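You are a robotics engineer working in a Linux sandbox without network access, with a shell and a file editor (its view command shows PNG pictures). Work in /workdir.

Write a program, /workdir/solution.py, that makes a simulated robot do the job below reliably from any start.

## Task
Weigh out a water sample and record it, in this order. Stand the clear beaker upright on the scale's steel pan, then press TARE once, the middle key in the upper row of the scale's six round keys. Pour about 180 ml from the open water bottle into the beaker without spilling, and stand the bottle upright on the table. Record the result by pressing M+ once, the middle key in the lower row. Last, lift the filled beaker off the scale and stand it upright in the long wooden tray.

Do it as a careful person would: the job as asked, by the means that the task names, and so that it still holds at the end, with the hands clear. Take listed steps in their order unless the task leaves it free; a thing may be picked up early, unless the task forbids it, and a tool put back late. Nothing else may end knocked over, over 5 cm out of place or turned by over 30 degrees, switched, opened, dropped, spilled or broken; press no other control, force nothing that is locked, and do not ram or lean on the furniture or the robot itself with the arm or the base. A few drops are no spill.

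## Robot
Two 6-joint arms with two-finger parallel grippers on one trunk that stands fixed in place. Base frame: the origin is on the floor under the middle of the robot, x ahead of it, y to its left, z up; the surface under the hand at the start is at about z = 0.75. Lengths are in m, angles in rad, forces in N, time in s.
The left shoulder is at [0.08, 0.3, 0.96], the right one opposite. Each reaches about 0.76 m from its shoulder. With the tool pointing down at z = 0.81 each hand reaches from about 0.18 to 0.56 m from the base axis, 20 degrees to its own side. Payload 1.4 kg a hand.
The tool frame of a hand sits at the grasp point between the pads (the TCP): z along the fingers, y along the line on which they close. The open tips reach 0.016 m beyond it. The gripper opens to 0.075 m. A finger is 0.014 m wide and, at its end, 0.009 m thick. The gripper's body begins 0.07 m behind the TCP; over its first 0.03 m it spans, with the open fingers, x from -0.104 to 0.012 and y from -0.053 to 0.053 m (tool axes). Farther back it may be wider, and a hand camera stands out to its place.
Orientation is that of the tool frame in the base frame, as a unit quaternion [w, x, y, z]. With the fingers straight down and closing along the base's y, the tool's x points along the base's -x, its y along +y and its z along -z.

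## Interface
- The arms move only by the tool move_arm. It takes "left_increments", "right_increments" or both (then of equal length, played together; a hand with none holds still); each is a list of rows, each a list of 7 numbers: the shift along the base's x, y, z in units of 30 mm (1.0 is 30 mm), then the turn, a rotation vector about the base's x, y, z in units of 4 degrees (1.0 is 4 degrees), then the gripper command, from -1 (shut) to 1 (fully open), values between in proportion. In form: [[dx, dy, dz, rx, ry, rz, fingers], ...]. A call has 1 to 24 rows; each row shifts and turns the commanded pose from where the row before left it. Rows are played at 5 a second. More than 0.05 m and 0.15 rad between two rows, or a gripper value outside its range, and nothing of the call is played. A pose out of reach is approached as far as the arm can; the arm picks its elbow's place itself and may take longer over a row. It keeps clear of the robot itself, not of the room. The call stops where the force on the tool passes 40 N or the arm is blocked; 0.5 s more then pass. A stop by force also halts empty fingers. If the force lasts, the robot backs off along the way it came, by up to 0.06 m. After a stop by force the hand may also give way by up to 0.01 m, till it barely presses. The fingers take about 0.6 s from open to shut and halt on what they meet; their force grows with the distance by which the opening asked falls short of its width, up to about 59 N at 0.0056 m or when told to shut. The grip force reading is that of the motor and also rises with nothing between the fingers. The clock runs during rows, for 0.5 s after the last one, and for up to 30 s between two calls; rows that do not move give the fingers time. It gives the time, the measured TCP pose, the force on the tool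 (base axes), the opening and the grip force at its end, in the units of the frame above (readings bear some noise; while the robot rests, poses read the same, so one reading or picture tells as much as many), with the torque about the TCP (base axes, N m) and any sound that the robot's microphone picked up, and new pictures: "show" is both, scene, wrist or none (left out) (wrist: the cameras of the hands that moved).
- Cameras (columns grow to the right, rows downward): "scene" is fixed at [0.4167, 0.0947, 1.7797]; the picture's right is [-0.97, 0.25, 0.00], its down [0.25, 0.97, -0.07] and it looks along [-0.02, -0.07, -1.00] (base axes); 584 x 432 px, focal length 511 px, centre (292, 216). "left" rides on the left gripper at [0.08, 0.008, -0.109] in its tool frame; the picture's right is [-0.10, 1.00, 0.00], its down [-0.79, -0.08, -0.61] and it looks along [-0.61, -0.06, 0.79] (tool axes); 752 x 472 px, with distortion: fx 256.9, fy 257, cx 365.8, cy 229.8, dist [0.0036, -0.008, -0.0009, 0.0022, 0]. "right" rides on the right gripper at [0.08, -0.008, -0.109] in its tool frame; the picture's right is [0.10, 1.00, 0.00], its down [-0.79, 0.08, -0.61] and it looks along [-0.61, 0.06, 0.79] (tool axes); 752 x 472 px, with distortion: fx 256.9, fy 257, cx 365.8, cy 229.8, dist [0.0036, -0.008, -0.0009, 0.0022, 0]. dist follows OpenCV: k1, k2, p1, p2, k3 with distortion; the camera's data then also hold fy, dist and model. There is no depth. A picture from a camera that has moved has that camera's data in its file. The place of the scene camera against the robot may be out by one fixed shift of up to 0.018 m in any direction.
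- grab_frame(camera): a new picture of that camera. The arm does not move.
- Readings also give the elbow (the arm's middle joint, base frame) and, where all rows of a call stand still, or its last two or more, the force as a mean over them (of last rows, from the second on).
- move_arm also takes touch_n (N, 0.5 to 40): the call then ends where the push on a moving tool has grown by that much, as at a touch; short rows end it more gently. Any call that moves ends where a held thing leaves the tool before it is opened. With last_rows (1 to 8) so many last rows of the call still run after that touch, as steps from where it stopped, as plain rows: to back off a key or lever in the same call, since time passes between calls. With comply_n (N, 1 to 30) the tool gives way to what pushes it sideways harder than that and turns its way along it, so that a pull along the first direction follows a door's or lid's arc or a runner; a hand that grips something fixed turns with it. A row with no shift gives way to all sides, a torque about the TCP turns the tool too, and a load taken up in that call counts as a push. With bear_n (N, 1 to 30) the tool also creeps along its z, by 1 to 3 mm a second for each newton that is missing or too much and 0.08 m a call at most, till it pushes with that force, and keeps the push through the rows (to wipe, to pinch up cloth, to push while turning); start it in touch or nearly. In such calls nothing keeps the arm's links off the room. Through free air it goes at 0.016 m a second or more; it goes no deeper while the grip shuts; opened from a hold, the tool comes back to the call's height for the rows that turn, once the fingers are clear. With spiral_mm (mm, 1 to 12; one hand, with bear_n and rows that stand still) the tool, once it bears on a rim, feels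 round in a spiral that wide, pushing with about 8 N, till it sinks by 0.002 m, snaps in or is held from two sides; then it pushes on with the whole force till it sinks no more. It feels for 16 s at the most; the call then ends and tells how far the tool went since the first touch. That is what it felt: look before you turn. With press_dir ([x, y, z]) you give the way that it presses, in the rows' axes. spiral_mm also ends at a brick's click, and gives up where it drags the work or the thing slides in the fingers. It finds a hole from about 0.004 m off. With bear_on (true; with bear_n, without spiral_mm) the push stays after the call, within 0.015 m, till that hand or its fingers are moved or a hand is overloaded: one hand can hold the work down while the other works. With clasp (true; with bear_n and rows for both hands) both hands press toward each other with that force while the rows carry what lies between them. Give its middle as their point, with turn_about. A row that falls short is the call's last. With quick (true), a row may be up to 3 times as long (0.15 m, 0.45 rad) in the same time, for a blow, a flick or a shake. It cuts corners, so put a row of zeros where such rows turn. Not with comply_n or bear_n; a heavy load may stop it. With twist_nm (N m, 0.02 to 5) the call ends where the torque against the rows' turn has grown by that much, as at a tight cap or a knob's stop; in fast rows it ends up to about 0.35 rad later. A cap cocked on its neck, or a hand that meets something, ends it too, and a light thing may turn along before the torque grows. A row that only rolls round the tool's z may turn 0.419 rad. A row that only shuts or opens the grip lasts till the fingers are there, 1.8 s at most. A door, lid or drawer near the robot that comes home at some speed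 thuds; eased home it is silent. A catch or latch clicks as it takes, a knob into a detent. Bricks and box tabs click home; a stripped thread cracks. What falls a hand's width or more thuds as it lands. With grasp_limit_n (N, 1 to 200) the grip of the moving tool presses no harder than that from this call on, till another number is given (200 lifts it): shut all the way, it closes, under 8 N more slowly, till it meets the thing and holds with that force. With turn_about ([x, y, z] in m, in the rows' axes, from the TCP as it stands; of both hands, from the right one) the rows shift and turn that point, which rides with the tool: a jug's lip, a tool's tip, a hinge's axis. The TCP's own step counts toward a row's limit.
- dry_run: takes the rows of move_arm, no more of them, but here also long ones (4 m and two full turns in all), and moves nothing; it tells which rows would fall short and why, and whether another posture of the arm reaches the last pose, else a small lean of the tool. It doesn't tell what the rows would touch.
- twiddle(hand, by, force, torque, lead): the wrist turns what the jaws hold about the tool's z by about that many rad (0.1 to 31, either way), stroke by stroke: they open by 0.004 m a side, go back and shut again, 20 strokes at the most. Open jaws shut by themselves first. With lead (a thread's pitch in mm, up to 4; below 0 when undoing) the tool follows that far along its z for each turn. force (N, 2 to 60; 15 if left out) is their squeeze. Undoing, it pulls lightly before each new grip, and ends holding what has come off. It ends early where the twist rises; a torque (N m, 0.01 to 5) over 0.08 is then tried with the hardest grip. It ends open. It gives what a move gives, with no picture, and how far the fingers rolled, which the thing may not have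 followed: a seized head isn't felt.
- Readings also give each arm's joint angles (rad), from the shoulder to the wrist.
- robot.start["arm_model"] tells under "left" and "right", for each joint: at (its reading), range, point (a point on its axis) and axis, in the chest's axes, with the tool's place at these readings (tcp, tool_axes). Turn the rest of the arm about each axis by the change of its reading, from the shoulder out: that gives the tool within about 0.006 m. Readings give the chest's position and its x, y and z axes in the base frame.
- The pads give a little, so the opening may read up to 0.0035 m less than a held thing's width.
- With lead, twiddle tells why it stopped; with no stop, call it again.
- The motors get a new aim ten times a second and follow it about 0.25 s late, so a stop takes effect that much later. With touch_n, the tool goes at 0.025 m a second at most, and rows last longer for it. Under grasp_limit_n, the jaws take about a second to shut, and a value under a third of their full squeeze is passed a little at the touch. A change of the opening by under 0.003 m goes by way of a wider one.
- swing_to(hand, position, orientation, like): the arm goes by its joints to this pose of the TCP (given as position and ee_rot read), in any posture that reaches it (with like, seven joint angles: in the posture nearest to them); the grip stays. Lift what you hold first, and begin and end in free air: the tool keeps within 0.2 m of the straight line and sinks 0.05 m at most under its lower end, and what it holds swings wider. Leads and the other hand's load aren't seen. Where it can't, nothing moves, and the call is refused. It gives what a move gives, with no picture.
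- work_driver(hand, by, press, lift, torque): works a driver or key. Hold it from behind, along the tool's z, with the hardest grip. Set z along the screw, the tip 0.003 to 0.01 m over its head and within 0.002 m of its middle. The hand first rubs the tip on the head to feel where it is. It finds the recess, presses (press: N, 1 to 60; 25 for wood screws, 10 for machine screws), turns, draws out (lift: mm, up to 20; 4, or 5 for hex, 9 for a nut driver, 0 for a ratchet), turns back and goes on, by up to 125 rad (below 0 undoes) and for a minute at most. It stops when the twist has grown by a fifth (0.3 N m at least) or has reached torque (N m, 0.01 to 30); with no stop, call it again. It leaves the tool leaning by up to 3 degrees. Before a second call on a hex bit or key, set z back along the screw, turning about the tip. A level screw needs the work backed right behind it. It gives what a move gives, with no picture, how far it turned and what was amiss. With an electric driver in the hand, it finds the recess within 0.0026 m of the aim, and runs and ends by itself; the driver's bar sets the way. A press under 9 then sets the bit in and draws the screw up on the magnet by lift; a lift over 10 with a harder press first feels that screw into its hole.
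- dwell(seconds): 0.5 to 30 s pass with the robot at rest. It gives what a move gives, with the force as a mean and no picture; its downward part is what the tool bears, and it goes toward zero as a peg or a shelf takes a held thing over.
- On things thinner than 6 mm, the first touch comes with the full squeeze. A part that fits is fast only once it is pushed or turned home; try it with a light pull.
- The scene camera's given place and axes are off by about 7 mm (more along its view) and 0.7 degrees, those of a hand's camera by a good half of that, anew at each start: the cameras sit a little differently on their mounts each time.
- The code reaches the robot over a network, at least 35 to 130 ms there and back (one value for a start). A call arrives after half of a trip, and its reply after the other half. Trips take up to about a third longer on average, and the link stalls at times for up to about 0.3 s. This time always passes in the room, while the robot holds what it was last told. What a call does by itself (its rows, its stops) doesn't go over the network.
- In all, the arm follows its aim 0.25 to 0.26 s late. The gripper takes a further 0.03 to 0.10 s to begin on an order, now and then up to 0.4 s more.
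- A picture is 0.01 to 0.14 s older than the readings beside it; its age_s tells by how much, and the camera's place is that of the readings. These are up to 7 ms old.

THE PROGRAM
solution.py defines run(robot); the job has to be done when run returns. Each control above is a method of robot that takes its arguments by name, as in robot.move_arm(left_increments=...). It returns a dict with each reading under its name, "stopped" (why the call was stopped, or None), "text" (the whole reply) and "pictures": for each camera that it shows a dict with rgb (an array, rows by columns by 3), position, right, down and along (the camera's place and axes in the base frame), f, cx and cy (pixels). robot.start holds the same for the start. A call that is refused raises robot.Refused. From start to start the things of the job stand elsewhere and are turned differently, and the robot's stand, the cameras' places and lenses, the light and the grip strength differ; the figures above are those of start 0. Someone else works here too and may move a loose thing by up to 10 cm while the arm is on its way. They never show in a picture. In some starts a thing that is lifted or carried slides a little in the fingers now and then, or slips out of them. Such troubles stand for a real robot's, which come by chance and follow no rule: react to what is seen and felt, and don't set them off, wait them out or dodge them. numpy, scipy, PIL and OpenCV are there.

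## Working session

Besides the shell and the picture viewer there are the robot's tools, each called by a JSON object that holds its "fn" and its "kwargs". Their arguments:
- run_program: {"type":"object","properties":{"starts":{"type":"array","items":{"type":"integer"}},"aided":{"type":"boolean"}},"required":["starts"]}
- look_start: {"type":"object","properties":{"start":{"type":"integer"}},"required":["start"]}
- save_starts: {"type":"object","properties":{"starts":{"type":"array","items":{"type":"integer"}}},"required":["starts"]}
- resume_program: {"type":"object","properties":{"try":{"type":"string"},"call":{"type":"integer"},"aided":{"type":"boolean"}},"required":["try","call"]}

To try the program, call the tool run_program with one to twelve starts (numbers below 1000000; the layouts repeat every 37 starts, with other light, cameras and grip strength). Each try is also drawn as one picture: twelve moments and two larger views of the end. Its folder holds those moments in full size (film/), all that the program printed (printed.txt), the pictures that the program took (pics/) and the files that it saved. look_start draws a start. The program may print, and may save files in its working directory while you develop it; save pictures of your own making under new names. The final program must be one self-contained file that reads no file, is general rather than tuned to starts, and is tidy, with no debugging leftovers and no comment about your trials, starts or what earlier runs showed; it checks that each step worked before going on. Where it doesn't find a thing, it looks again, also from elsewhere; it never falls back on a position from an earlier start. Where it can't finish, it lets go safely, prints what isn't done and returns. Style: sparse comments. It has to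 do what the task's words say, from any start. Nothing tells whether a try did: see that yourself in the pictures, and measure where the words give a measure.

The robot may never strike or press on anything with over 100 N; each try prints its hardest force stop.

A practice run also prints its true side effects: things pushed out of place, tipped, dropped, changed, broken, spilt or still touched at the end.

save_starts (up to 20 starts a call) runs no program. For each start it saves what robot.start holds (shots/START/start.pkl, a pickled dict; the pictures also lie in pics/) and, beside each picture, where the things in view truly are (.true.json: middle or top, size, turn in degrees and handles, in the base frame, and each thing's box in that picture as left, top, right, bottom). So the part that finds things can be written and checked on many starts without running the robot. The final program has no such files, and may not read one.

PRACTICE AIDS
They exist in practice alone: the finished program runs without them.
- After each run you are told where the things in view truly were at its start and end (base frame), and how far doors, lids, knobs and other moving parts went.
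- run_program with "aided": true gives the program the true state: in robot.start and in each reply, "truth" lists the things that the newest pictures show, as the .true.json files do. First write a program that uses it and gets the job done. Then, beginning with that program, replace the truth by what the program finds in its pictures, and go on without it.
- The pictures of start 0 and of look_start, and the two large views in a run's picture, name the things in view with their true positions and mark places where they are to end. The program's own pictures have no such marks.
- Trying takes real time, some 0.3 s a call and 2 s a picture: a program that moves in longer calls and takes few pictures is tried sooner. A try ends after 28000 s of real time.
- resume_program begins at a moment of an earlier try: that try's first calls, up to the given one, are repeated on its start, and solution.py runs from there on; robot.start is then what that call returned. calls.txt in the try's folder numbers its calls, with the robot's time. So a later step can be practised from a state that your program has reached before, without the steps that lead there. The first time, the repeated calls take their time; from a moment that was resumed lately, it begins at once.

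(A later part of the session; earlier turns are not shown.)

{"fn": "run_program", "kwargs": {"starts": [55,57,58,59,60,61,62,64], "aided": true}}

```text
start 55: the program ran to its end; ended at 275 s after 128 calls; force stops 0; side effects: none; picture: runs/024_start55/film.png
truly, at the start (base frame, m): lab beaker middle [0.624, -0.09, 0.797], turned -86.0 degrees; weighing surface top [0.588, 0.177, 0.857], turned 0.0 degrees; tare key middle [0.65, 0.047, 0.821], slid to -0.0 (shut 0.0, open 0.001); water bottle middle [0.495, -0.092, 0.856], turned -150.0 degrees; work table top [0.807, -0.2, 0.75], turned 0.0 degrees; weight tray top [0.54, -0.21, 0.756], turned 0.0 degrees; steel weighing bowl middle [0.45, -0.35, 0.774], turned 0.0 degrees; scale power switch middle [0.47, 0.141, 0.805], turned to 12.0 degrees (shut -12.0, open 12.0); wooden weight tray middle [0.54, -0.21, 0.758], turned 0.0 degrees; steel scale pan middle [0.588, 0.177, 0.851], turned 0.0 degrees; bench scale middle [0.588, 0.151, 0.802], turned 0.0 degrees; ballast tub middle [0.528, -0.512, 0.793], turned 28.0 degrees; nut middle [0.713, -0.351, 0.758], turned 31.0 degrees; yellow sample dish middle [0.72, -0.34, 0.763], turned 0.0 degrees; nut middle [0.722, -0.346, 0.766], turned 17.0 degrees; unit key middle [0.668, 0.047, 0.821], slid to -0.0 (shut 0.0, open 0.001)
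truly, at the end (base frame, m): lab beaker middle [0.624, -0.09, 0.797], turned -86.0 degrees; weighing surface top [0.588, 0.177, 0.857], turned 0.0 degrees; tare key middle [0.65, 0.047, 0.821], slid to -0.0 (shut 0.0, open 0.001); water bottle middle [0.542, 0.344, 0.857], turned -126.0 degrees; work table top [0.807, -0.2, 0.75], turned 0.0 degrees; memory plus key middle [0.645, 0.032, 0.809], slid to -0.0 (shut 0.0, open 0.001); weight tray top [0.54, -0.21, 0.756], turned 0.0 degrees; steel weighing bowl middle [0.45, -0.35, 0.774], turned 0.0 degrees; scale power switch middle [0.47, 0.141, 0.805], turned to 12.0 degrees (shut -12.0, open 12.0); wooden weight tray middle [0.54, -0.21, 0.758], turned 0.0 degrees; steel scale pan middle [0.588, 0.177, 0.851], turned 0.0 degrees; bench scale middle [0.588, 0.151, 0.802], turned 0.0 degrees; zero key middle [0.632, 0.047, 0.821], slid to -0.0 (shut 0.0, open 0.001); ballast tub middle [0.528, -0.512, 0.793], turned 28.0 degrees; pieces key middle [0.627, 0.032, 0.809], slid to -0.0 (shut 0.0, open 0.001); unit key middle [0.668, 0.047, 0.821], slid to -0.0 (shut 0.0, open 0.001)
truly, parts that move: tare key slides from 0 (shut) to 1 (open) mm: -0 at the start, -0 to -0 on the way, -0 at the end; scale power switch turns from -12 (shut) to 12 (open) degrees: 12 at the start, 12 to 12 on the way, 12 at the end; unit key slides from 0 (shut) to 1 (open) mm: -0 at the start, -0 to -0 on the way, -0 at the end; cal key slides from 0 (shut) to 1 (open) mm: -0 at the start, -0 to -0 on the way, -0 at the end; memory plus key slides from 0 (shut) to 1 (open) mm: -0 at the start, -0 to -0 on the way, -0 at the end; pieces key slides from 0 (shut) to 1 (open) mm: -0 at the start, -0 to -0 on the way, -0 at the end; zero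 key slides from 0 (shut) to 1 (open) mm: -0 at the start, -0 to -0 on the way, -0 at the end
Setback: the bottle is not where it was.
Setback: the left arm did not get there (stopped in row 4 (left hand): the arm was blocked (hand on something outside); the commanded pose is now the measured one).
Setback: the bottle is not where it was.
Setback: the bottle is not where it was.
Setback: the bottle is not where it was.
Setback: the bottle is not where it was.
Stopped because it went wrong too often. Not done: move the bottle aside; stand the beaker on the pan; press TARE; pour the sample and stand the bottle on the table; press M+; stand the beaker in the tray.

start 57: the program ran to its end; ended at 253 s after 117 calls; force stops 0; side effects: none; picture: runs/024_start57/film.png
truly, at the start (base frame, m): lab beaker middle [0.612, -0.065, 0.797], turned 81.0 degrees; weighing surface top [0.588, 0.177, 0.857], turned 0.0 degrees; tare key middle [0.65, 0.047, 0.821], slid to -0.0 (shut 0.0, open 0.001); water bottle middle [0.415, -0.007, 0.856], turned -21.0 degrees; work table top [0.807, -0.2, 0.75], turned 0.0 degrees; memory plus key middle [0.645, 0.032, 0.809], slid to -0.0 (shut 0.0, open 0.001); weight tray top [0.54, -0.21, 0.756], turned 0.0 degrees; steel weighing bowl middle [0.45, -0.35, 0.774], turned 0.0 degrees; scale power switch middle [0.47, 0.141, 0.805], turned to 12.0 degrees (shut -12.0, open 12.0); wooden weight tray middle [0.54, -0.21, 0.758], turned 0.0 degrees; steel scale pan middle [0.588, 0.177, 0.851], turned 0.0 degrees; bench scale middle [0.588, 0.151, 0.802], turned 0.0 degrees; ballast tub middle [0.528, -0.512, 0.793], turned 28.0 degrees; nut middle [0.703, -0.337, 0.758], turned 13.0 degrees; soup spoon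 middle [0.625, -0.55, 0.759], turned 79.0 degrees; nut middle [0.713, -0.351, 0.758], turned 31.0 degrees
truly, at the end (base frame, m): lab beaker middle [0.612, -0.065, 0.797], turned 81.0 degrees; weighing surface top [0.588, 0.177, 0.857], turned 0.0 degrees; tare key middle [0.65, 0.047, 0.821], slid to -0.0 (shut 0.0, open 0.001); water bottle middle [0.541, 0.339, 0.856], turned 66.0 degrees; work table top [0.807, -0.2, 0.75], turned 0.0 degrees; memory plus key middle [0.645, 0.032, 0.809], slid to -0.0 (shut 0.0, open 0.001); weight tray top [0.54, -0.21, 0.756], turned 0.0 degrees; scale power switch middle [0.47, 0.141, 0.805], turned to 12.0 degrees (shut -12.0, open 12.0); steel weighing bowl middle [0.45, -0.35, 0.774], turned 0.0 degrees; steel scale pan middle [0.588, 0.177, 0.851], turned 0.0 degrees; wooden weight tray middle [0.54, -0.21, 0.758], turned 0.0 degrees; bench scale middle [0.588, 0.151, 0.802], turned 0.0 degrees; zero key middle [0.632, 0.047, 0.821], slid to -0.0 (shut 0.0, open 0.001); pieces key middle [0.627, 0.032, 0.809], slid to -0.0 (shut 0.0, open 0.001); ballast tub middle [0.528, -0.512, 0.793], turned 28.0 degrees; nut middle [0.703, -0.337, 0.758], turned 13.0 degrees
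truly, parts that move: tare key slides from 0 (shut) to 1 (open) mm: -0 at the start, -0 to -0 on the way, -0 at the end; memory plus key slides from 0 (shut) to 1 (open) mm: -0 at the start, -0 to -0 on the way, -0 at the end; scale power switch turns from -12 (shut) to 12 (open) degrees: 12 at the start, 12 to 12 on the way, 12 at the end; zero key slides from 0 (shut) to 1 (open) mm: -0 at the start, -0 to -0 on the way, -0 at the end; pieces key slides from 0 (shut) to 1 (open) mm: -0 at the start, -0 to -0 on the way, -0 at the end; unit key slides from 0 (shut) to 1 (open) mm: -0 at the start, -0 to -0 on the way, -0 at the end; cal key slides from 0 (shut) to 1 (open) mm: -0 at the start, -0 to -0 on the way, -0 at the end
Setback: the bottle is not where it was.
Setback: the left arm did not get there (stopped in row 4 (left hand): the arm was blocked (hand on something outside); the commanded pose is now the measured one).
Setback: the left arm did not get there (stopped in row 5 (left hand): the arm was blocked (forearm on something outside); the commanded pose is now the measured one).
Setback: the bottle is not where it was.
Setback: the bottle is not where it was.
Setback: the bottle is not where it was.
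Stopped because it went wrong too often. Not done: move the bottle aside; stand the beaker on the pan; press TARE; pour the sample and stand the bottle on the table; press M+; stand the beaker in the tray.

start 58: the program ran to its end; ended at 194 s after 95 calls; force stops 0; side effects: none; picture: runs/024_start58/film.png
truly, at the start (base frame, m): lab beaker middle [0.692, -0.072, 0.797], turned 160.0 degrees; weighing surface top [0.588, 0.177, 0.857], turned 0.0 degrees; tare key middle [0.65, 0.047, 0.821], slid to -0.0 (shut 0.0, open 0.001); water bottle middle [0.419, -0.063, 0.856], turned -74.0 degrees; work table top [0.807, -0.2, 0.75], turned 0.0 degrees; memory plus key middle [0.645, 0.032, 0.809], slid to -0.0 (shut 0.0, open 0.001); weight tray top [0.54, -0.21, 0.756], turned 0.0 degrees; steel weighing bowl middle [0.45, -0.35, 0.774], turned 0.0 degrees; scale power switch middle [0.47, 0.141, 0.805], turned to 12.0 degrees (shut -12.0, open 12.0); wooden weight tray middle [0.54, -0.21, 0.758], turned 0.0 degrees; steel scale pan middle [0.588, 0.177, 0.851], turned 0.0 degrees; bench scale middle [0.588, 0.151, 0.802], turned 0.0 degrees; ballast tub middle [0.528, -0.512, 0.793], turned 28.0 degrees; nut middle [0.703, -0.337, 0.758], turned 13.0 degrees; soup spoon middle [0.625, -0.55, 0.759], turned 79.0 degrees; nut middle [0.713, -0.351, 0.758], turned 31.0 degrees
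truly, at the end (base frame, m): lab beaker middle [0.692, -0.072, 0.797], turned 160.0 degrees; weighing surface top [0.588, 0.177, 0.857], turned 0.0 degrees; tare key middle [0.65, 0.047, 0.821], slid to -0.0 (shut 0.0, open 0.001); water bottle middle [0.544, 0.337, 0.857], turned -27.0 degrees; work table top [0.807, -0.2, 0.75], turned 0.0 degrees; memory plus key middle [0.645, 0.032, 0.809], slid to -0.0 (shut 0.0, open 0.001); weight tray top [0.54, -0.21, 0.756], turned 0.0 degrees; steel weighing bowl middle [0.45, -0.35, 0.774], turned 0.0 degrees; scale power switch middle [0.47, 0.141, 0.805], turned to 12.0 degrees (shut -12.0, open 12.0); wooden weight tray middle [0.54, -0.21, 0.758], turned 0.0 degrees; steel scale pan middle [0.588, 0.177, 0.851], turned 0.0 degrees; ballast tub middle [0.528, -0.512, 0.793], turned 28.0 degrees; bench scale middle [0.588, 0.151, 0.802], turned 0.0 degrees; zero key middle [0.632, 0.047, 0.821], slid to -0.0 (shut 0.0, open 0.001); pieces key middle [0.627, 0.032, 0.809], slid to -0.0 (shut 0.0, open 0.001); unit key middle [0.668, 0.047, 0.821], slid to -0.0 (shut 0.0, open 0.001)
truly, parts that move: tare key slides from 0 (shut) to 1 (open) mm: -0 at the start, -0 to -0 on the way, -0 at the end; memory plus key slides from 0 (shut) to 1 (open) mm: -0 at the start, -0 to -0 on the way, -0 at the end; scale power switch turns from -12 (shut) to 12 (open) degrees: 12 at the start, 12 to 12 on the way, 12 at the end; zero key slides from 0 (shut) to 1 (open) mm: -0 at the start, -0 to -0 on the way, -0 at the end; pieces key slides from 0 (shut) to 1 (open) mm: -0 at the start, -0 to -0 on the way, -0 at the end; cal key slides from 0 (shut) to 1 (open) mm: -0 at the start, -0 to -0 on the way, -0 at the end; unit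 key slides from 0 (shut) to 1 (open) mm: -0 at the start, -0 to -0 on the way, -0 at the end
Setback: the bottle is not where it was.
Setback: the left arm did not get there (stopped in row 5 (left hand): the arm was blocked (hand on something outside); the commanded pose is now the measured one).
Setback: the left arm did not get there (stopped in row 6 (left hand): the arm was blocked; the commanded pose is now the measured one).
Setback: the left arm did not get there (stopped in row 4 (left hand): the arm was blocked; the commanded pose is now the measured one).
Setback: the left arm did not get there (stopped in row 3 (left hand): the arm was blocked (forearm on something outside); the commanded pose is now the measured one).
Setback: the bottle is not where it was.
Stopped because it went wrong too often. Not done: move the bottle aside; stand the beaker on the pan; press TARE; pour the sample and stand the bottle on the table; press M+; stand the beaker in the tray.

start 59: the program ran to its end; ended at 202 s after 97 calls; force stops 0; side effects: water tipped; spilled 322 ml or g; something was spilt; picture: runs/024_start59/film.png
truly, at the start (base frame, m): lab beaker middle [0.68, -0.012, 0.797], turned 90.0 degrees; weighing surface top [0.588, 0.227, 0.857], turned 0.0 degrees; tare key middle [0.65, 0.097, 0.821], slid to -0.0 (shut 0.0, open 0.001); water bottle middle [0.446, -0.01, 0.856], turned -107.0 degrees; work table top [0.807, -0.15, 0.75], turned 0.0 degrees; memory plus key middle [0.645, 0.082, 0.809], slid to -0.0 (shut 0.0, open 0.001); weight tray top [0.54, -0.16, 0.756], turned 0.0 degrees; steel weighing bowl middle [0.45, -0.3, 0.774], turned 0.0 degrees; scale power switch middle [0.47, 0.191, 0.805], turned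 to 12.0 degrees (shut -12.0, open 12.0); steel scale pan middle [0.588, 0.227, 0.851], turned 0.0 degrees; bench scale middle [0.588, 0.201, 0.802], turned 0.0 degrees; ballast tub middle [0.528, -0.462, 0.793], turned 28.0 degrees; wooden weight tray middle [0.54, -0.16, 0.758], turned 0.0 degrees; soup spoon middle [0.625, -0.5, 0.759], turned 79.0 degrees; zero key middle [0.632, 0.097, 0.821], slid to -0.0 (shut 0.0, open 0.001); pieces key middle [0.627, 0.082, 0.809], slid to -0.0 (shut 0.0, open 0.001)
truly, at the end (base frame, m): lab beaker middle [0.68, -0.012, 0.797], turned 90.0 degrees; weighing surface top [0.588, 0.226, 0.857], turned 0.0 degrees; tare key middle [0.65, 0.097, 0.821], slid to -0.0 (shut 0.0, open 0.001); water bottle middle [0.472, 0.403, 0.783], turned -64.0 degrees; work table top [0.807, -0.15, 0.75], turned 0.0 degrees; memory plus key middle [0.645, 0.082, 0.809], slid to -0.0 (shut 0.0, open 0.001); weight tray top [0.54, -0.16, 0.756], turned 0.0 degrees; steel weighing bowl middle [0.45, -0.3, 0.774], turned 0.0 degrees; scale power switch middle [0.47, 0.191, 0.805], turned to 12.0 degrees (shut -12.0, open 12.0); steel scale pan middle [0.588, 0.226, 0.851], turned 0.0 degrees; ballast tub middle [0.528, -0.462, 0.793], turned 28.0 degrees; wooden weight tray middle [0.54, -0.16, 0.758], turned 0.0 degrees; zero key middle [0.632, 0.097, 0.821], slid to -0.0 (shut 0.0, open 0.001); bench scale middle [0.588, 0.201, 0.802], turned 0.0 degrees; pieces key middle [0.627, 0.082, 0.809], slid to -0.0 (shut 0.0, open 0.001); unit key middle [0.668, 0.097, 0.821], slid to -0.0 (shut 0.0, open 0.001)
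truly, parts that move: tare key slides from 0 (shut) to 1 (open) mm: -0 at the start, -0 to -0 on the way, -0 at the end; memory plus key slides from 0 (shut) to 1 (open) mm: -0 at the start, -0 to -0 on the way, -0 at the end; scale power switch turns from -12 (shut) to 12 (open) degrees: 12 at the start, 12 to 12 on the way, 12 at the end; zero key slides from 0 (shut) to 1 (open) mm: -0 at the start, -0 to -0 on the way, -0 at the end; pieces key slides from 0 (shut) to 1 (open) mm: -0 at the start, -0 to -0 on the way, -0 at the end; cal key slides from 0 (shut) to 1 (open) mm: -0 at the start, -0 to -0 on the way, -0 at the end; unit key slides from 0 (shut) to 1 (open) mm: -0 at the start, -0 to -0 on the way, -0 at the end
Setback: the bottle is not where it was.
Setback: the left arm did not get there (stopped in row 4 (left hand): the arm was blocked (hand on something outside); the commanded pose is now the measured one).
Setback: the left arm did not get there (stopped in row 5 (left hand): the arm was blocked; the commanded pose is now the measured one).
Setback: the left arm did not get there (stopped in row 4 (left hand): the arm was blocked; the commanded pose is now the measured one).
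Setback: the left arm did not get there (stopped in row 3 (left hand): the arm was blocked (forearm on something outside); the commanded pose is now the measured one).
Setback: the bottle is not where it was.
Stopped because it went wrong too often. Not done: move the bottle aside; stand the beaker on the pan; press TARE; pour the sample and stand the bottle on the table; press M+; stand the beaker in the tray.

start 60: the program ran to its end; ended at 253 s after 117 calls; force stops 0; side effects: water tipped; spilled 310 ml or g; something was spilt; picture: runs/024_start60/film.png
truly, at the start (base frame, m): lab beaker middle [0.726, -0.073, 0.797], turned -84.0 degrees; weighing surface top [0.638, 0.177, 0.857], turned 0.0 degrees; tare key middle [0.7, 0.047, 0.821], slid to -0.0 (shut 0.0, open 0.001); water bottle middle [0.476, -0.081, 0.856], turned -20.0 degrees; memory plus key middle [0.695, 0.032, 0.809], slid to -0.0 (shut 0.0, open 0.001); weight tray top [0.59, -0.21, 0.756], turned 0.0 degrees; steel weighing bowl middle [0.5, -0.35, 0.774], turned 0.0 degrees; scale power switch middle [0.52, 0.141, 0.805], turned to 12.0 degrees (shut -12.0, open 12.0); wooden weight tray middle [0.59, -0.21, 0.758], turned 0.0 degrees; steel scale pan middle [0.638, 0.177, 0.851], turned 0.0 degrees; bench scale middle [0.638, 0.151, 0.802], turned 0.0 degrees; ballast tub middle [0.578, -0.512, 0.793], turned 28.0 degrees; soup spoon middle [0.675, -0.55, 0.759], turned 79.0 degrees; nut middle [0.753, -0.337, 0.758], turned 13.0 degrees; zero key middle [0.682, 0.047, 0.821], slid to -0.0 (shut 0.0, open 0.001); nut middle [0.763, -0.351, 0.758], turned 31.0 degrees
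truly, at the end (base frame, m): lab beaker middle [0.726, -0.073, 0.797], turned -84.0 degrees; weighing surface top [0.638, 0.177, 0.857], turned 0.0 degrees; water bottle middle [0.507, 0.396, 0.782], turned 124.0 degrees; work table top [0.857, -0.2, 0.75], turned 0.0 degrees; weight tray top [0.59, -0.21, 0.756], turned 0.0 degrees; scale power switch middle [0.52, 0.141, 0.805], turned to 12.0 degrees (shut -12.0, open 12.0); steel weighing bowl middle [0.5, -0.35, 0.774], turned 0.0 degrees; steel scale pan middle [0.638, 0.177, 0.851], turned 0.0 degrees; bench scale middle [0.638, 0.151, 0.802], turned 0.0 degrees; pieces key middle [0.677, 0.032, 0.809], slid to -0.0 (shut 0.0, open 0.001); wooden weight tray middle [0.59, -0.21, 0.758], turned 0.0 degrees; ballast tub middle [0.578, -0.512, 0.793], turned 28.0 degrees; soup spoon middle [0.675, -0.55, 0.759], turned 79.0 degrees; nut middle [0.753, -0.337, 0.758], turned 13.0 degrees
truly, parts that move: tare key slides from 0 (shut) to 1 (open) mm: -0 at the start, -0 to -0 on the way, -0 at the end; memory plus key slides from 0 (shut) to 1 (open) mm: -0 at the start, -0 to -0 on the way, -0 at the end; scale power switch turns from -12 (shut) to 12 (open) degrees: 12 at the start, 12 to 12 on the way, 12 at the end; zero key slides from 0 (shut) to 1 (open) mm: -0 at the start, -0 to -0 on the way, -0 at the end; pieces key slides from 0 (shut) to 1 (open) mm: -0 at the start, -0 to -0 on the way, -0 at the end; cal key slides from 0 (shut) to 1 (open) mm: -0 at the start, -0 to -0 on the way, -0 at the end; unit key slides from 0 (shut) to 1 (open) mm: -0 at the start, -0 to -0 on the way, -0 at the end
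Setback: the bottle is not where it was.
Setback: the left arm did not get there (stopped in row 4 (left hand): the arm was blocked (forearm on something outside); the commanded pose is now the measured one).
Setback: the left arm did not get there (stopped in row 5 (left hand): the arm was blocked; the commanded pose is now the measured one).
Setback: the bottle is not where it was.
Setback: the bottle is not where it was.
Setback: the bottle is not where it was.
Stopped because it went wrong too often. Not done: move the bottle aside; stand the beaker on the pan; press TARE; pour the sample and stand the bottle on the table; press M+; stand the beaker in the tray.

start 61: the program ran to its end; ended at 200 s after 98 calls; force stops 0; side effects: water tipped; spilled 315 ml or g; something was spilt; picture: runs/024_start61/film.png
truly, at the start (base frame, m): lab beaker middle [0.53, -0.06, 0.797], turned 103.0 degrees; weighing surface top [0.538, 0.177, 0.857], turned 0.0 degrees; tare key middle [0.6, 0.047, 0.821], slid to -0.0 (shut 0.0, open 0.001); water bottle middle [0.376, 0.009, 0.856], turned 1.0 degrees; work table top [0.757, -0.2, 0.75], turned 0.0 degrees; weight tray top [0.49, -0.21, 0.756], turned 0.0 degrees; steel weighing bowl middle [0.4, -0.35, 0.774], turned 0.0 degrees; scale power switch middle [0.42, 0.141, 0.805], turned to 12.0 degrees (shut -12.0, open 12.0); wooden weight tray middle [0.49, -0.21, 0.758], turned 0.0 degrees; steel scale pan middle [0.538, 0.177, 0.851], turned 0.0 degrees; bench scale middle [0.538, 0.151, 0.802], turned 0.0 degrees; ballast tub middle [0.478, -0.512, 0.793], turned 28.0 degrees; nut middle [0.653, -0.337, 0.758], turned 13.0 degrees; nut middle [0.663, -0.351, 0.758], turned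 31.0 degrees; nut middle [0.672, -0.346, 0.766], turned 17.0 degrees; yellow sample dish middle [0.67, -0.34, 0.763], turned 0.0 degrees
truly, at the end (base frame, m): lab beaker middle [0.53, -0.06, 0.797], turned 103.0 degrees; weighing surface top [0.538, 0.177, 0.857], turned 0.0 degrees; tare key middle [0.6, 0.047, 0.821], slid to -0.0 (shut 0.0, open 0.001); water bottle middle [0.433, 0.344, 0.783], turned 130.0 degrees; work table top [0.757, -0.2, 0.75], turned 0.0 degrees; memory plus key middle [0.595, 0.032, 0.809], slid to -0.0 (shut 0.0, open 0.001); weight tray top [0.49, -0.21, 0.756], turned 0.0 degrees; steel weighing bowl middle [0.4, -0.35, 0.774], turned 0.0 degrees; scale power switch middle [0.42, 0.141, 0.805], turned to 12.0 degrees (shut -12.0, open 12.0); wooden weight tray middle [0.49, -0.21, 0.758], turned 0.0 degrees; ballast tub middle [0.478, -0.512, 0.793], turned 28.0 degrees; steel scale pan middle [0.538, 0.177, 0.851], turned 0.0 degrees; bench scale middle [0.538, 0.151, 0.802], turned 0.0 degrees; zero key middle [0.582, 0.047, 0.821], slid to -0.0 (shut 0.0, open 0.001); pieces key middle [0.577, 0.032, 0.809], slid to -0.0 (shut 0.0, open 0.001); nut middle [0.653, -0.337, 0.758], turned 13.0 degrees
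truly, parts that move: tare key slides from 0 (shut) to 1 (open) mm: -0 at the start, -0 to -0 on the way, -0 at the end; scale power switch turns from -12 (shut) to 12 (open) degrees: 12 at the start, 12 to 12 on the way, 12 at the end; zero key slides from 0 (shut) to 1 (open) mm: -0 at the start, -0 to -0 on the way, -0 at the end; cal key slides from 0 (shut) to 1 (open) mm: -0 at the start, -0 to -0 on the way, -0 at the end; unit key slides from 0 (shut) to 1 (open) mm: -0 at the start, -0 to -0 on the way, -0 at the end; memory plus key slides from 0 (shut) to 1 (open) mm: -0 at the start, -0 to -0 on the way, -0 at the end; pieces key slides from 0 (shut) to 1 (open) mm: -0 at the start, -0 to -0 on the way, -0 at the end
Setback: the bottle is not where it was.
Setback: the left arm did not get there (stopped in row 4 (left hand): the arm was blocked; the commanded pose is now the measured one).
Setback: the left arm did not get there (stopped in row 5 (left hand): the arm was blocked (forearm on something outside); the commanded pose is now the measured one).
Setback: the left arm did not get there (stopped in row 3 (left hand): the arm was blocked (forearm on something outside); the commanded pose is now the measured one).
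Setback: the left arm did not get there (stopped in row 4 (left hand): the arm was blocked (forearm on something outside); the commanded pose is now the measured one).
Setback: the bottle is not where it was.
Stopped because it went wrong too often. Not done: move the bottle aside; stand the beaker on the pan; press TARE; pour the sample and stand the bottle on the table; press M+; stand the beaker in the tray.

start 62: the program ran to its end; ended at 198 s after 96 calls; force stops 0; side effects: water tipped; spilled 253 ml or g; something was spilt; picture: runs/024_start62/film.png
truly, at the start (base frame, m): lab beaker middle [0.607, -0.052, 0.797], turned 11.0 degrees; weighing surface top [0.538, 0.177, 0.857], turned 0.0 degrees; tare key middle [0.6, 0.047, 0.821], slid to -0.0 (shut 0.0, open 0.001); water bottle middle [0.368, 0.057, 0.856], turned -5.0 degrees; work table top [0.757, -0.2, 0.75], turned 0.0 degrees; memory plus key middle [0.595, 0.032, 0.809], slid to -0.0 (shut 0.0, open 0.001); weight tray top [0.466, -0.197, 0.756], turned 1.0 degrees; steel weighing bowl middle [0.4, -0.35, 0.774], turned 0.0 degrees; wooden weight tray middle [0.466, -0.197, 0.758], turned 1.0 degrees; scale power switch middle [0.42, 0.141, 0.805], turned to 12.0 degrees (shut -12.0, open 12.0); steel scale pan middle [0.538, 0.177, 0.851], turned 0.0 degrees; bench scale middle [0.538, 0.151, 0.802], turned 0.0 degrees; ballast tub middle [0.478, -0.512, 0.793], turned 28.0 degrees; nut middle [0.653, -0.337, 0.758], turned 13.0 degrees; nut middle [0.663, -0.351, 0.758], turned 31.0 degrees; nut middle [0.672, -0.346, 0.766], turned 17.0 degrees
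truly, at the end (base frame, m): lab beaker middle [0.607, -0.052, 0.797], turned 11.0 degrees; weighing surface top [0.538, 0.176, 0.857], turned 0.0 degrees; tare key middle [0.6, 0.047, 0.821], slid to -0.0 (shut 0.0, open 0.001); water bottle middle [0.398, 0.388, 0.781], turned -53.0 degrees; work table top [0.757, -0.2, 0.75], turned 0.0 degrees; memory plus key middle [0.595, 0.032, 0.809], slid to -0.0 (shut 0.0, open 0.001); weight tray top [0.466, -0.197, 0.756], turned 1.0 degrees; steel weighing bowl middle [0.4, -0.35, 0.774], turned 0.0 degrees; scale power switch middle [0.42, 0.141, 0.805], turned to 12.0 degrees (shut -12.0, open 12.0); wooden weight tray middle [0.466, -0.197, 0.758], turned 1.0 degrees; ballast tub middle [0.478, -0.512, 0.793], turned 28.0 degrees; steel scale pan middle [0.538, 0.176, 0.851], turned 0.0 degrees; bench scale middle [0.538, 0.151, 0.802], turned 0.0 degrees; zero key middle [0.582, 0.047, 0.821], slid to -0.0 (shut 0.0, open 0.001); pieces key middle [0.577, 0.032, 0.809], slid to -0.0 (shut 0.0, open 0.001); nut middle [0.653, -0.337, 0.758], turned 13.0 degrees
truly, parts that move: tare key slides from 0 (shut) to 1 (open) mm: -0 at the start, -0 to -0 on the way, -0 at the end; memory plus key slides from 0 (shut) to 1 (open) mm: -0 at the start, -0 to -0 on the way, -0 at the end; scale power switch turns from -12 (shut) to 12 (open) degrees: 12 at the start, 12 to 12 on the way, 12 at the end; zero key slides from 0 (shut) to 1 (open) mm: -0 at the start, -0 to -0 on the way, -0 at the end; pieces key slides from 0 (shut) to 1 (open) mm: -0 at the start, -0 to -0 on the way, -0 at the end; cal key slides from 0 (shut) to 1 (open) mm: -0 at the start, -0 to -0 on the way, -0 at the end; unit key slides from 0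 (shut) to 1 (open) mm: -0 at the start, -0 to -0 on the way, -0 at the end
Setback: the bottle is not where it was.
Setback: the left arm did not get there (stopped in row 4 (left hand): the arm was blocked (forearm on something outside); the commanded pose is now the measured one).
Setback: the left arm did not get there (stopped in row 4 (left hand): the arm was blocked (forearm on something outside); the commanded pose is now the measured one).
Setback: the left arm did not get there (stopped in row 3 (left hand): the arm was blocked (forearm on something outside); the commanded pose is now the measured one).
Setback: the left arm did not get there (stopped in row 3 (left hand): the arm was blocked; the commanded pose is now the measured one).
Setback: the bottle is not where it was.
Stopped because it went wrong too often. Not done: move the bottle aside; stand the beaker on the pan; press TARE; pour the sample and stand the bottle on the table; press M+; stand the beaker in the tray.

start 64: the program ran to its end; ended at 251 s after 117 calls; force stops 0; side effects: water tipped; spilled 254 ml or g; something was spilt; picture: runs/024_start64/film.png
truly, at the start (base frame, m): lab beaker middle [0.626, -0.078, 0.797], turned -17.0 degrees; weighing surface top [0.638, 0.177, 0.857], turned 0.0 degrees; tare key middle [0.7, 0.047, 0.821], slid to -0.0 (shut 0.0, open 0.001); water bottle middle [0.46, -0.088, 0.856], turned 16.0 degrees; work table top [0.857, -0.2, 0.75], turned 0.0 degrees; memory plus key middle [0.695, 0.032, 0.809], slid to -0.0 (shut 0.0, open 0.001); weight tray top [0.59, -0.21, 0.756], turned 0.0 degrees; steel weighing bowl middle [0.5, -0.35, 0.774], turned 0.0 degrees; scale power switch middle [0.52, 0.141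, 0.805], turned to 12.0 degrees (shut -12.0, open 12.0); wooden weight tray middle [0.59, -0.21, 0.758], turned 0.0 degrees; steel scale pan middle [0.638, 0.177, 0.851], turned 0.0 degrees; bench scale middle [0.638, 0.151, 0.802], turned 0.0 degrees; ballast tub middle [0.578, -0.512, 0.793], turned 28.0 degrees; soup spoon middle [0.675, -0.55, 0.759], turned 79.0 degrees; nut middle [0.753, -0.337, 0.758], turned 13.0 degrees; zero key middle [0.682, 0.047, 0.821], slid to -0.0 (shut 0.0, open 0.001)
truly, at the end (base frame, m): lab beaker middle [0.626, -0.078, 0.797], turned -17.0 degrees; weighing surface top [0.638, 0.177, 0.857], turned 0.0 degrees; tare key middle [0.7, 0.047, 0.821], slid to -0.0 (shut 0.0, open 0.001); water bottle middle [0.492, 0.391, 0.781], turned 122.0 degrees; work table top [0.857, -0.2, 0.75], turned 0.0 degrees; memory plus key middle [0.695, 0.032, 0.809], slid to -0.0 (shut 0.0, open 0.001); weight tray top [0.59, -0.21, 0.756], turned 0.0 degrees; steel weighing bowl middle [0.5, -0.35, 0.774], turned 0.0 degrees; scale power switch middle [0.52, 0.141, 0.805], turned to 12.0 degrees (shut -12.0, open 12.0); wooden weight tray middle [0.59, -0.21, 0.758], turned 0.0 degrees; pieces key middle [0.677, 0.032, 0.809], slid to -0.0 (shut 0.0, open 0.001); zero key middle [0.682, 0.047, 0.821], slid to -0.0 (shut 0.0, open 0.001); cal key middle [0.713, 0.032, 0.809], slid to -0.0 (shut 0.0, open 0.001); unit key middle [0.718, 0.047, 0.821], slid to -0.0 (shut 0.0, open 0.001); steel scale pan middle [0.638, 0.177, 0.851], turned 0.0 degrees; bench scale middle [0.638, 0.151, 0.802], turned 0.0 degrees
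truly, parts that move: tare key slides from 0 (shut) to 1 (open) mm: -0 at the start, -0 to -0 on the way, -0 at the end; memory plus key slides from 0 (shut) to 1 (open) mm: -0 at the start, -0 to -0 on the way, -0 at the end; scale power switch turns from -12 (shut) to 12 (open) degrees: 12 at the start, 12 to 12 on the way, 12 at the end; zero key slides from 0 (shut) to 1 (open) mm: -0 at the start, -0 to -0 on the way, -0 at the end; pieces key slides from 0 (shut) to 1 (open) mm: -0 at the start, -0 to -0 on the way, -0 at the end; cal key slides from 0 (shut) to 1 (open) mm: -0 at the start, -0 to -0 on the way, -0 at the end; unit key slides from 0 (shut) to 1 (open) mm: -0 at the start, -0 to -0 on the way, -0 at the end
Setback: the bottle is not where it was.
Setback: the left arm did not get there (stopped in row 4 (left hand): the arm was blocked; the commanded pose is now the measured one).
Setback: the left arm did not get there (stopped in row 5 (left hand): the arm was blocked; the commanded pose is now the measured one).
Setback: the bottle is not where it was.
Setback: the bottle is not where it was.
Setback: the bottle is not where it was.
Stopped because it went wrong too often. Not done: move the bottle aside; stand the beaker on the pan; press TARE; pour the sample and stand the bottle on the table; press M+; stand the beaker in the tray.
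```

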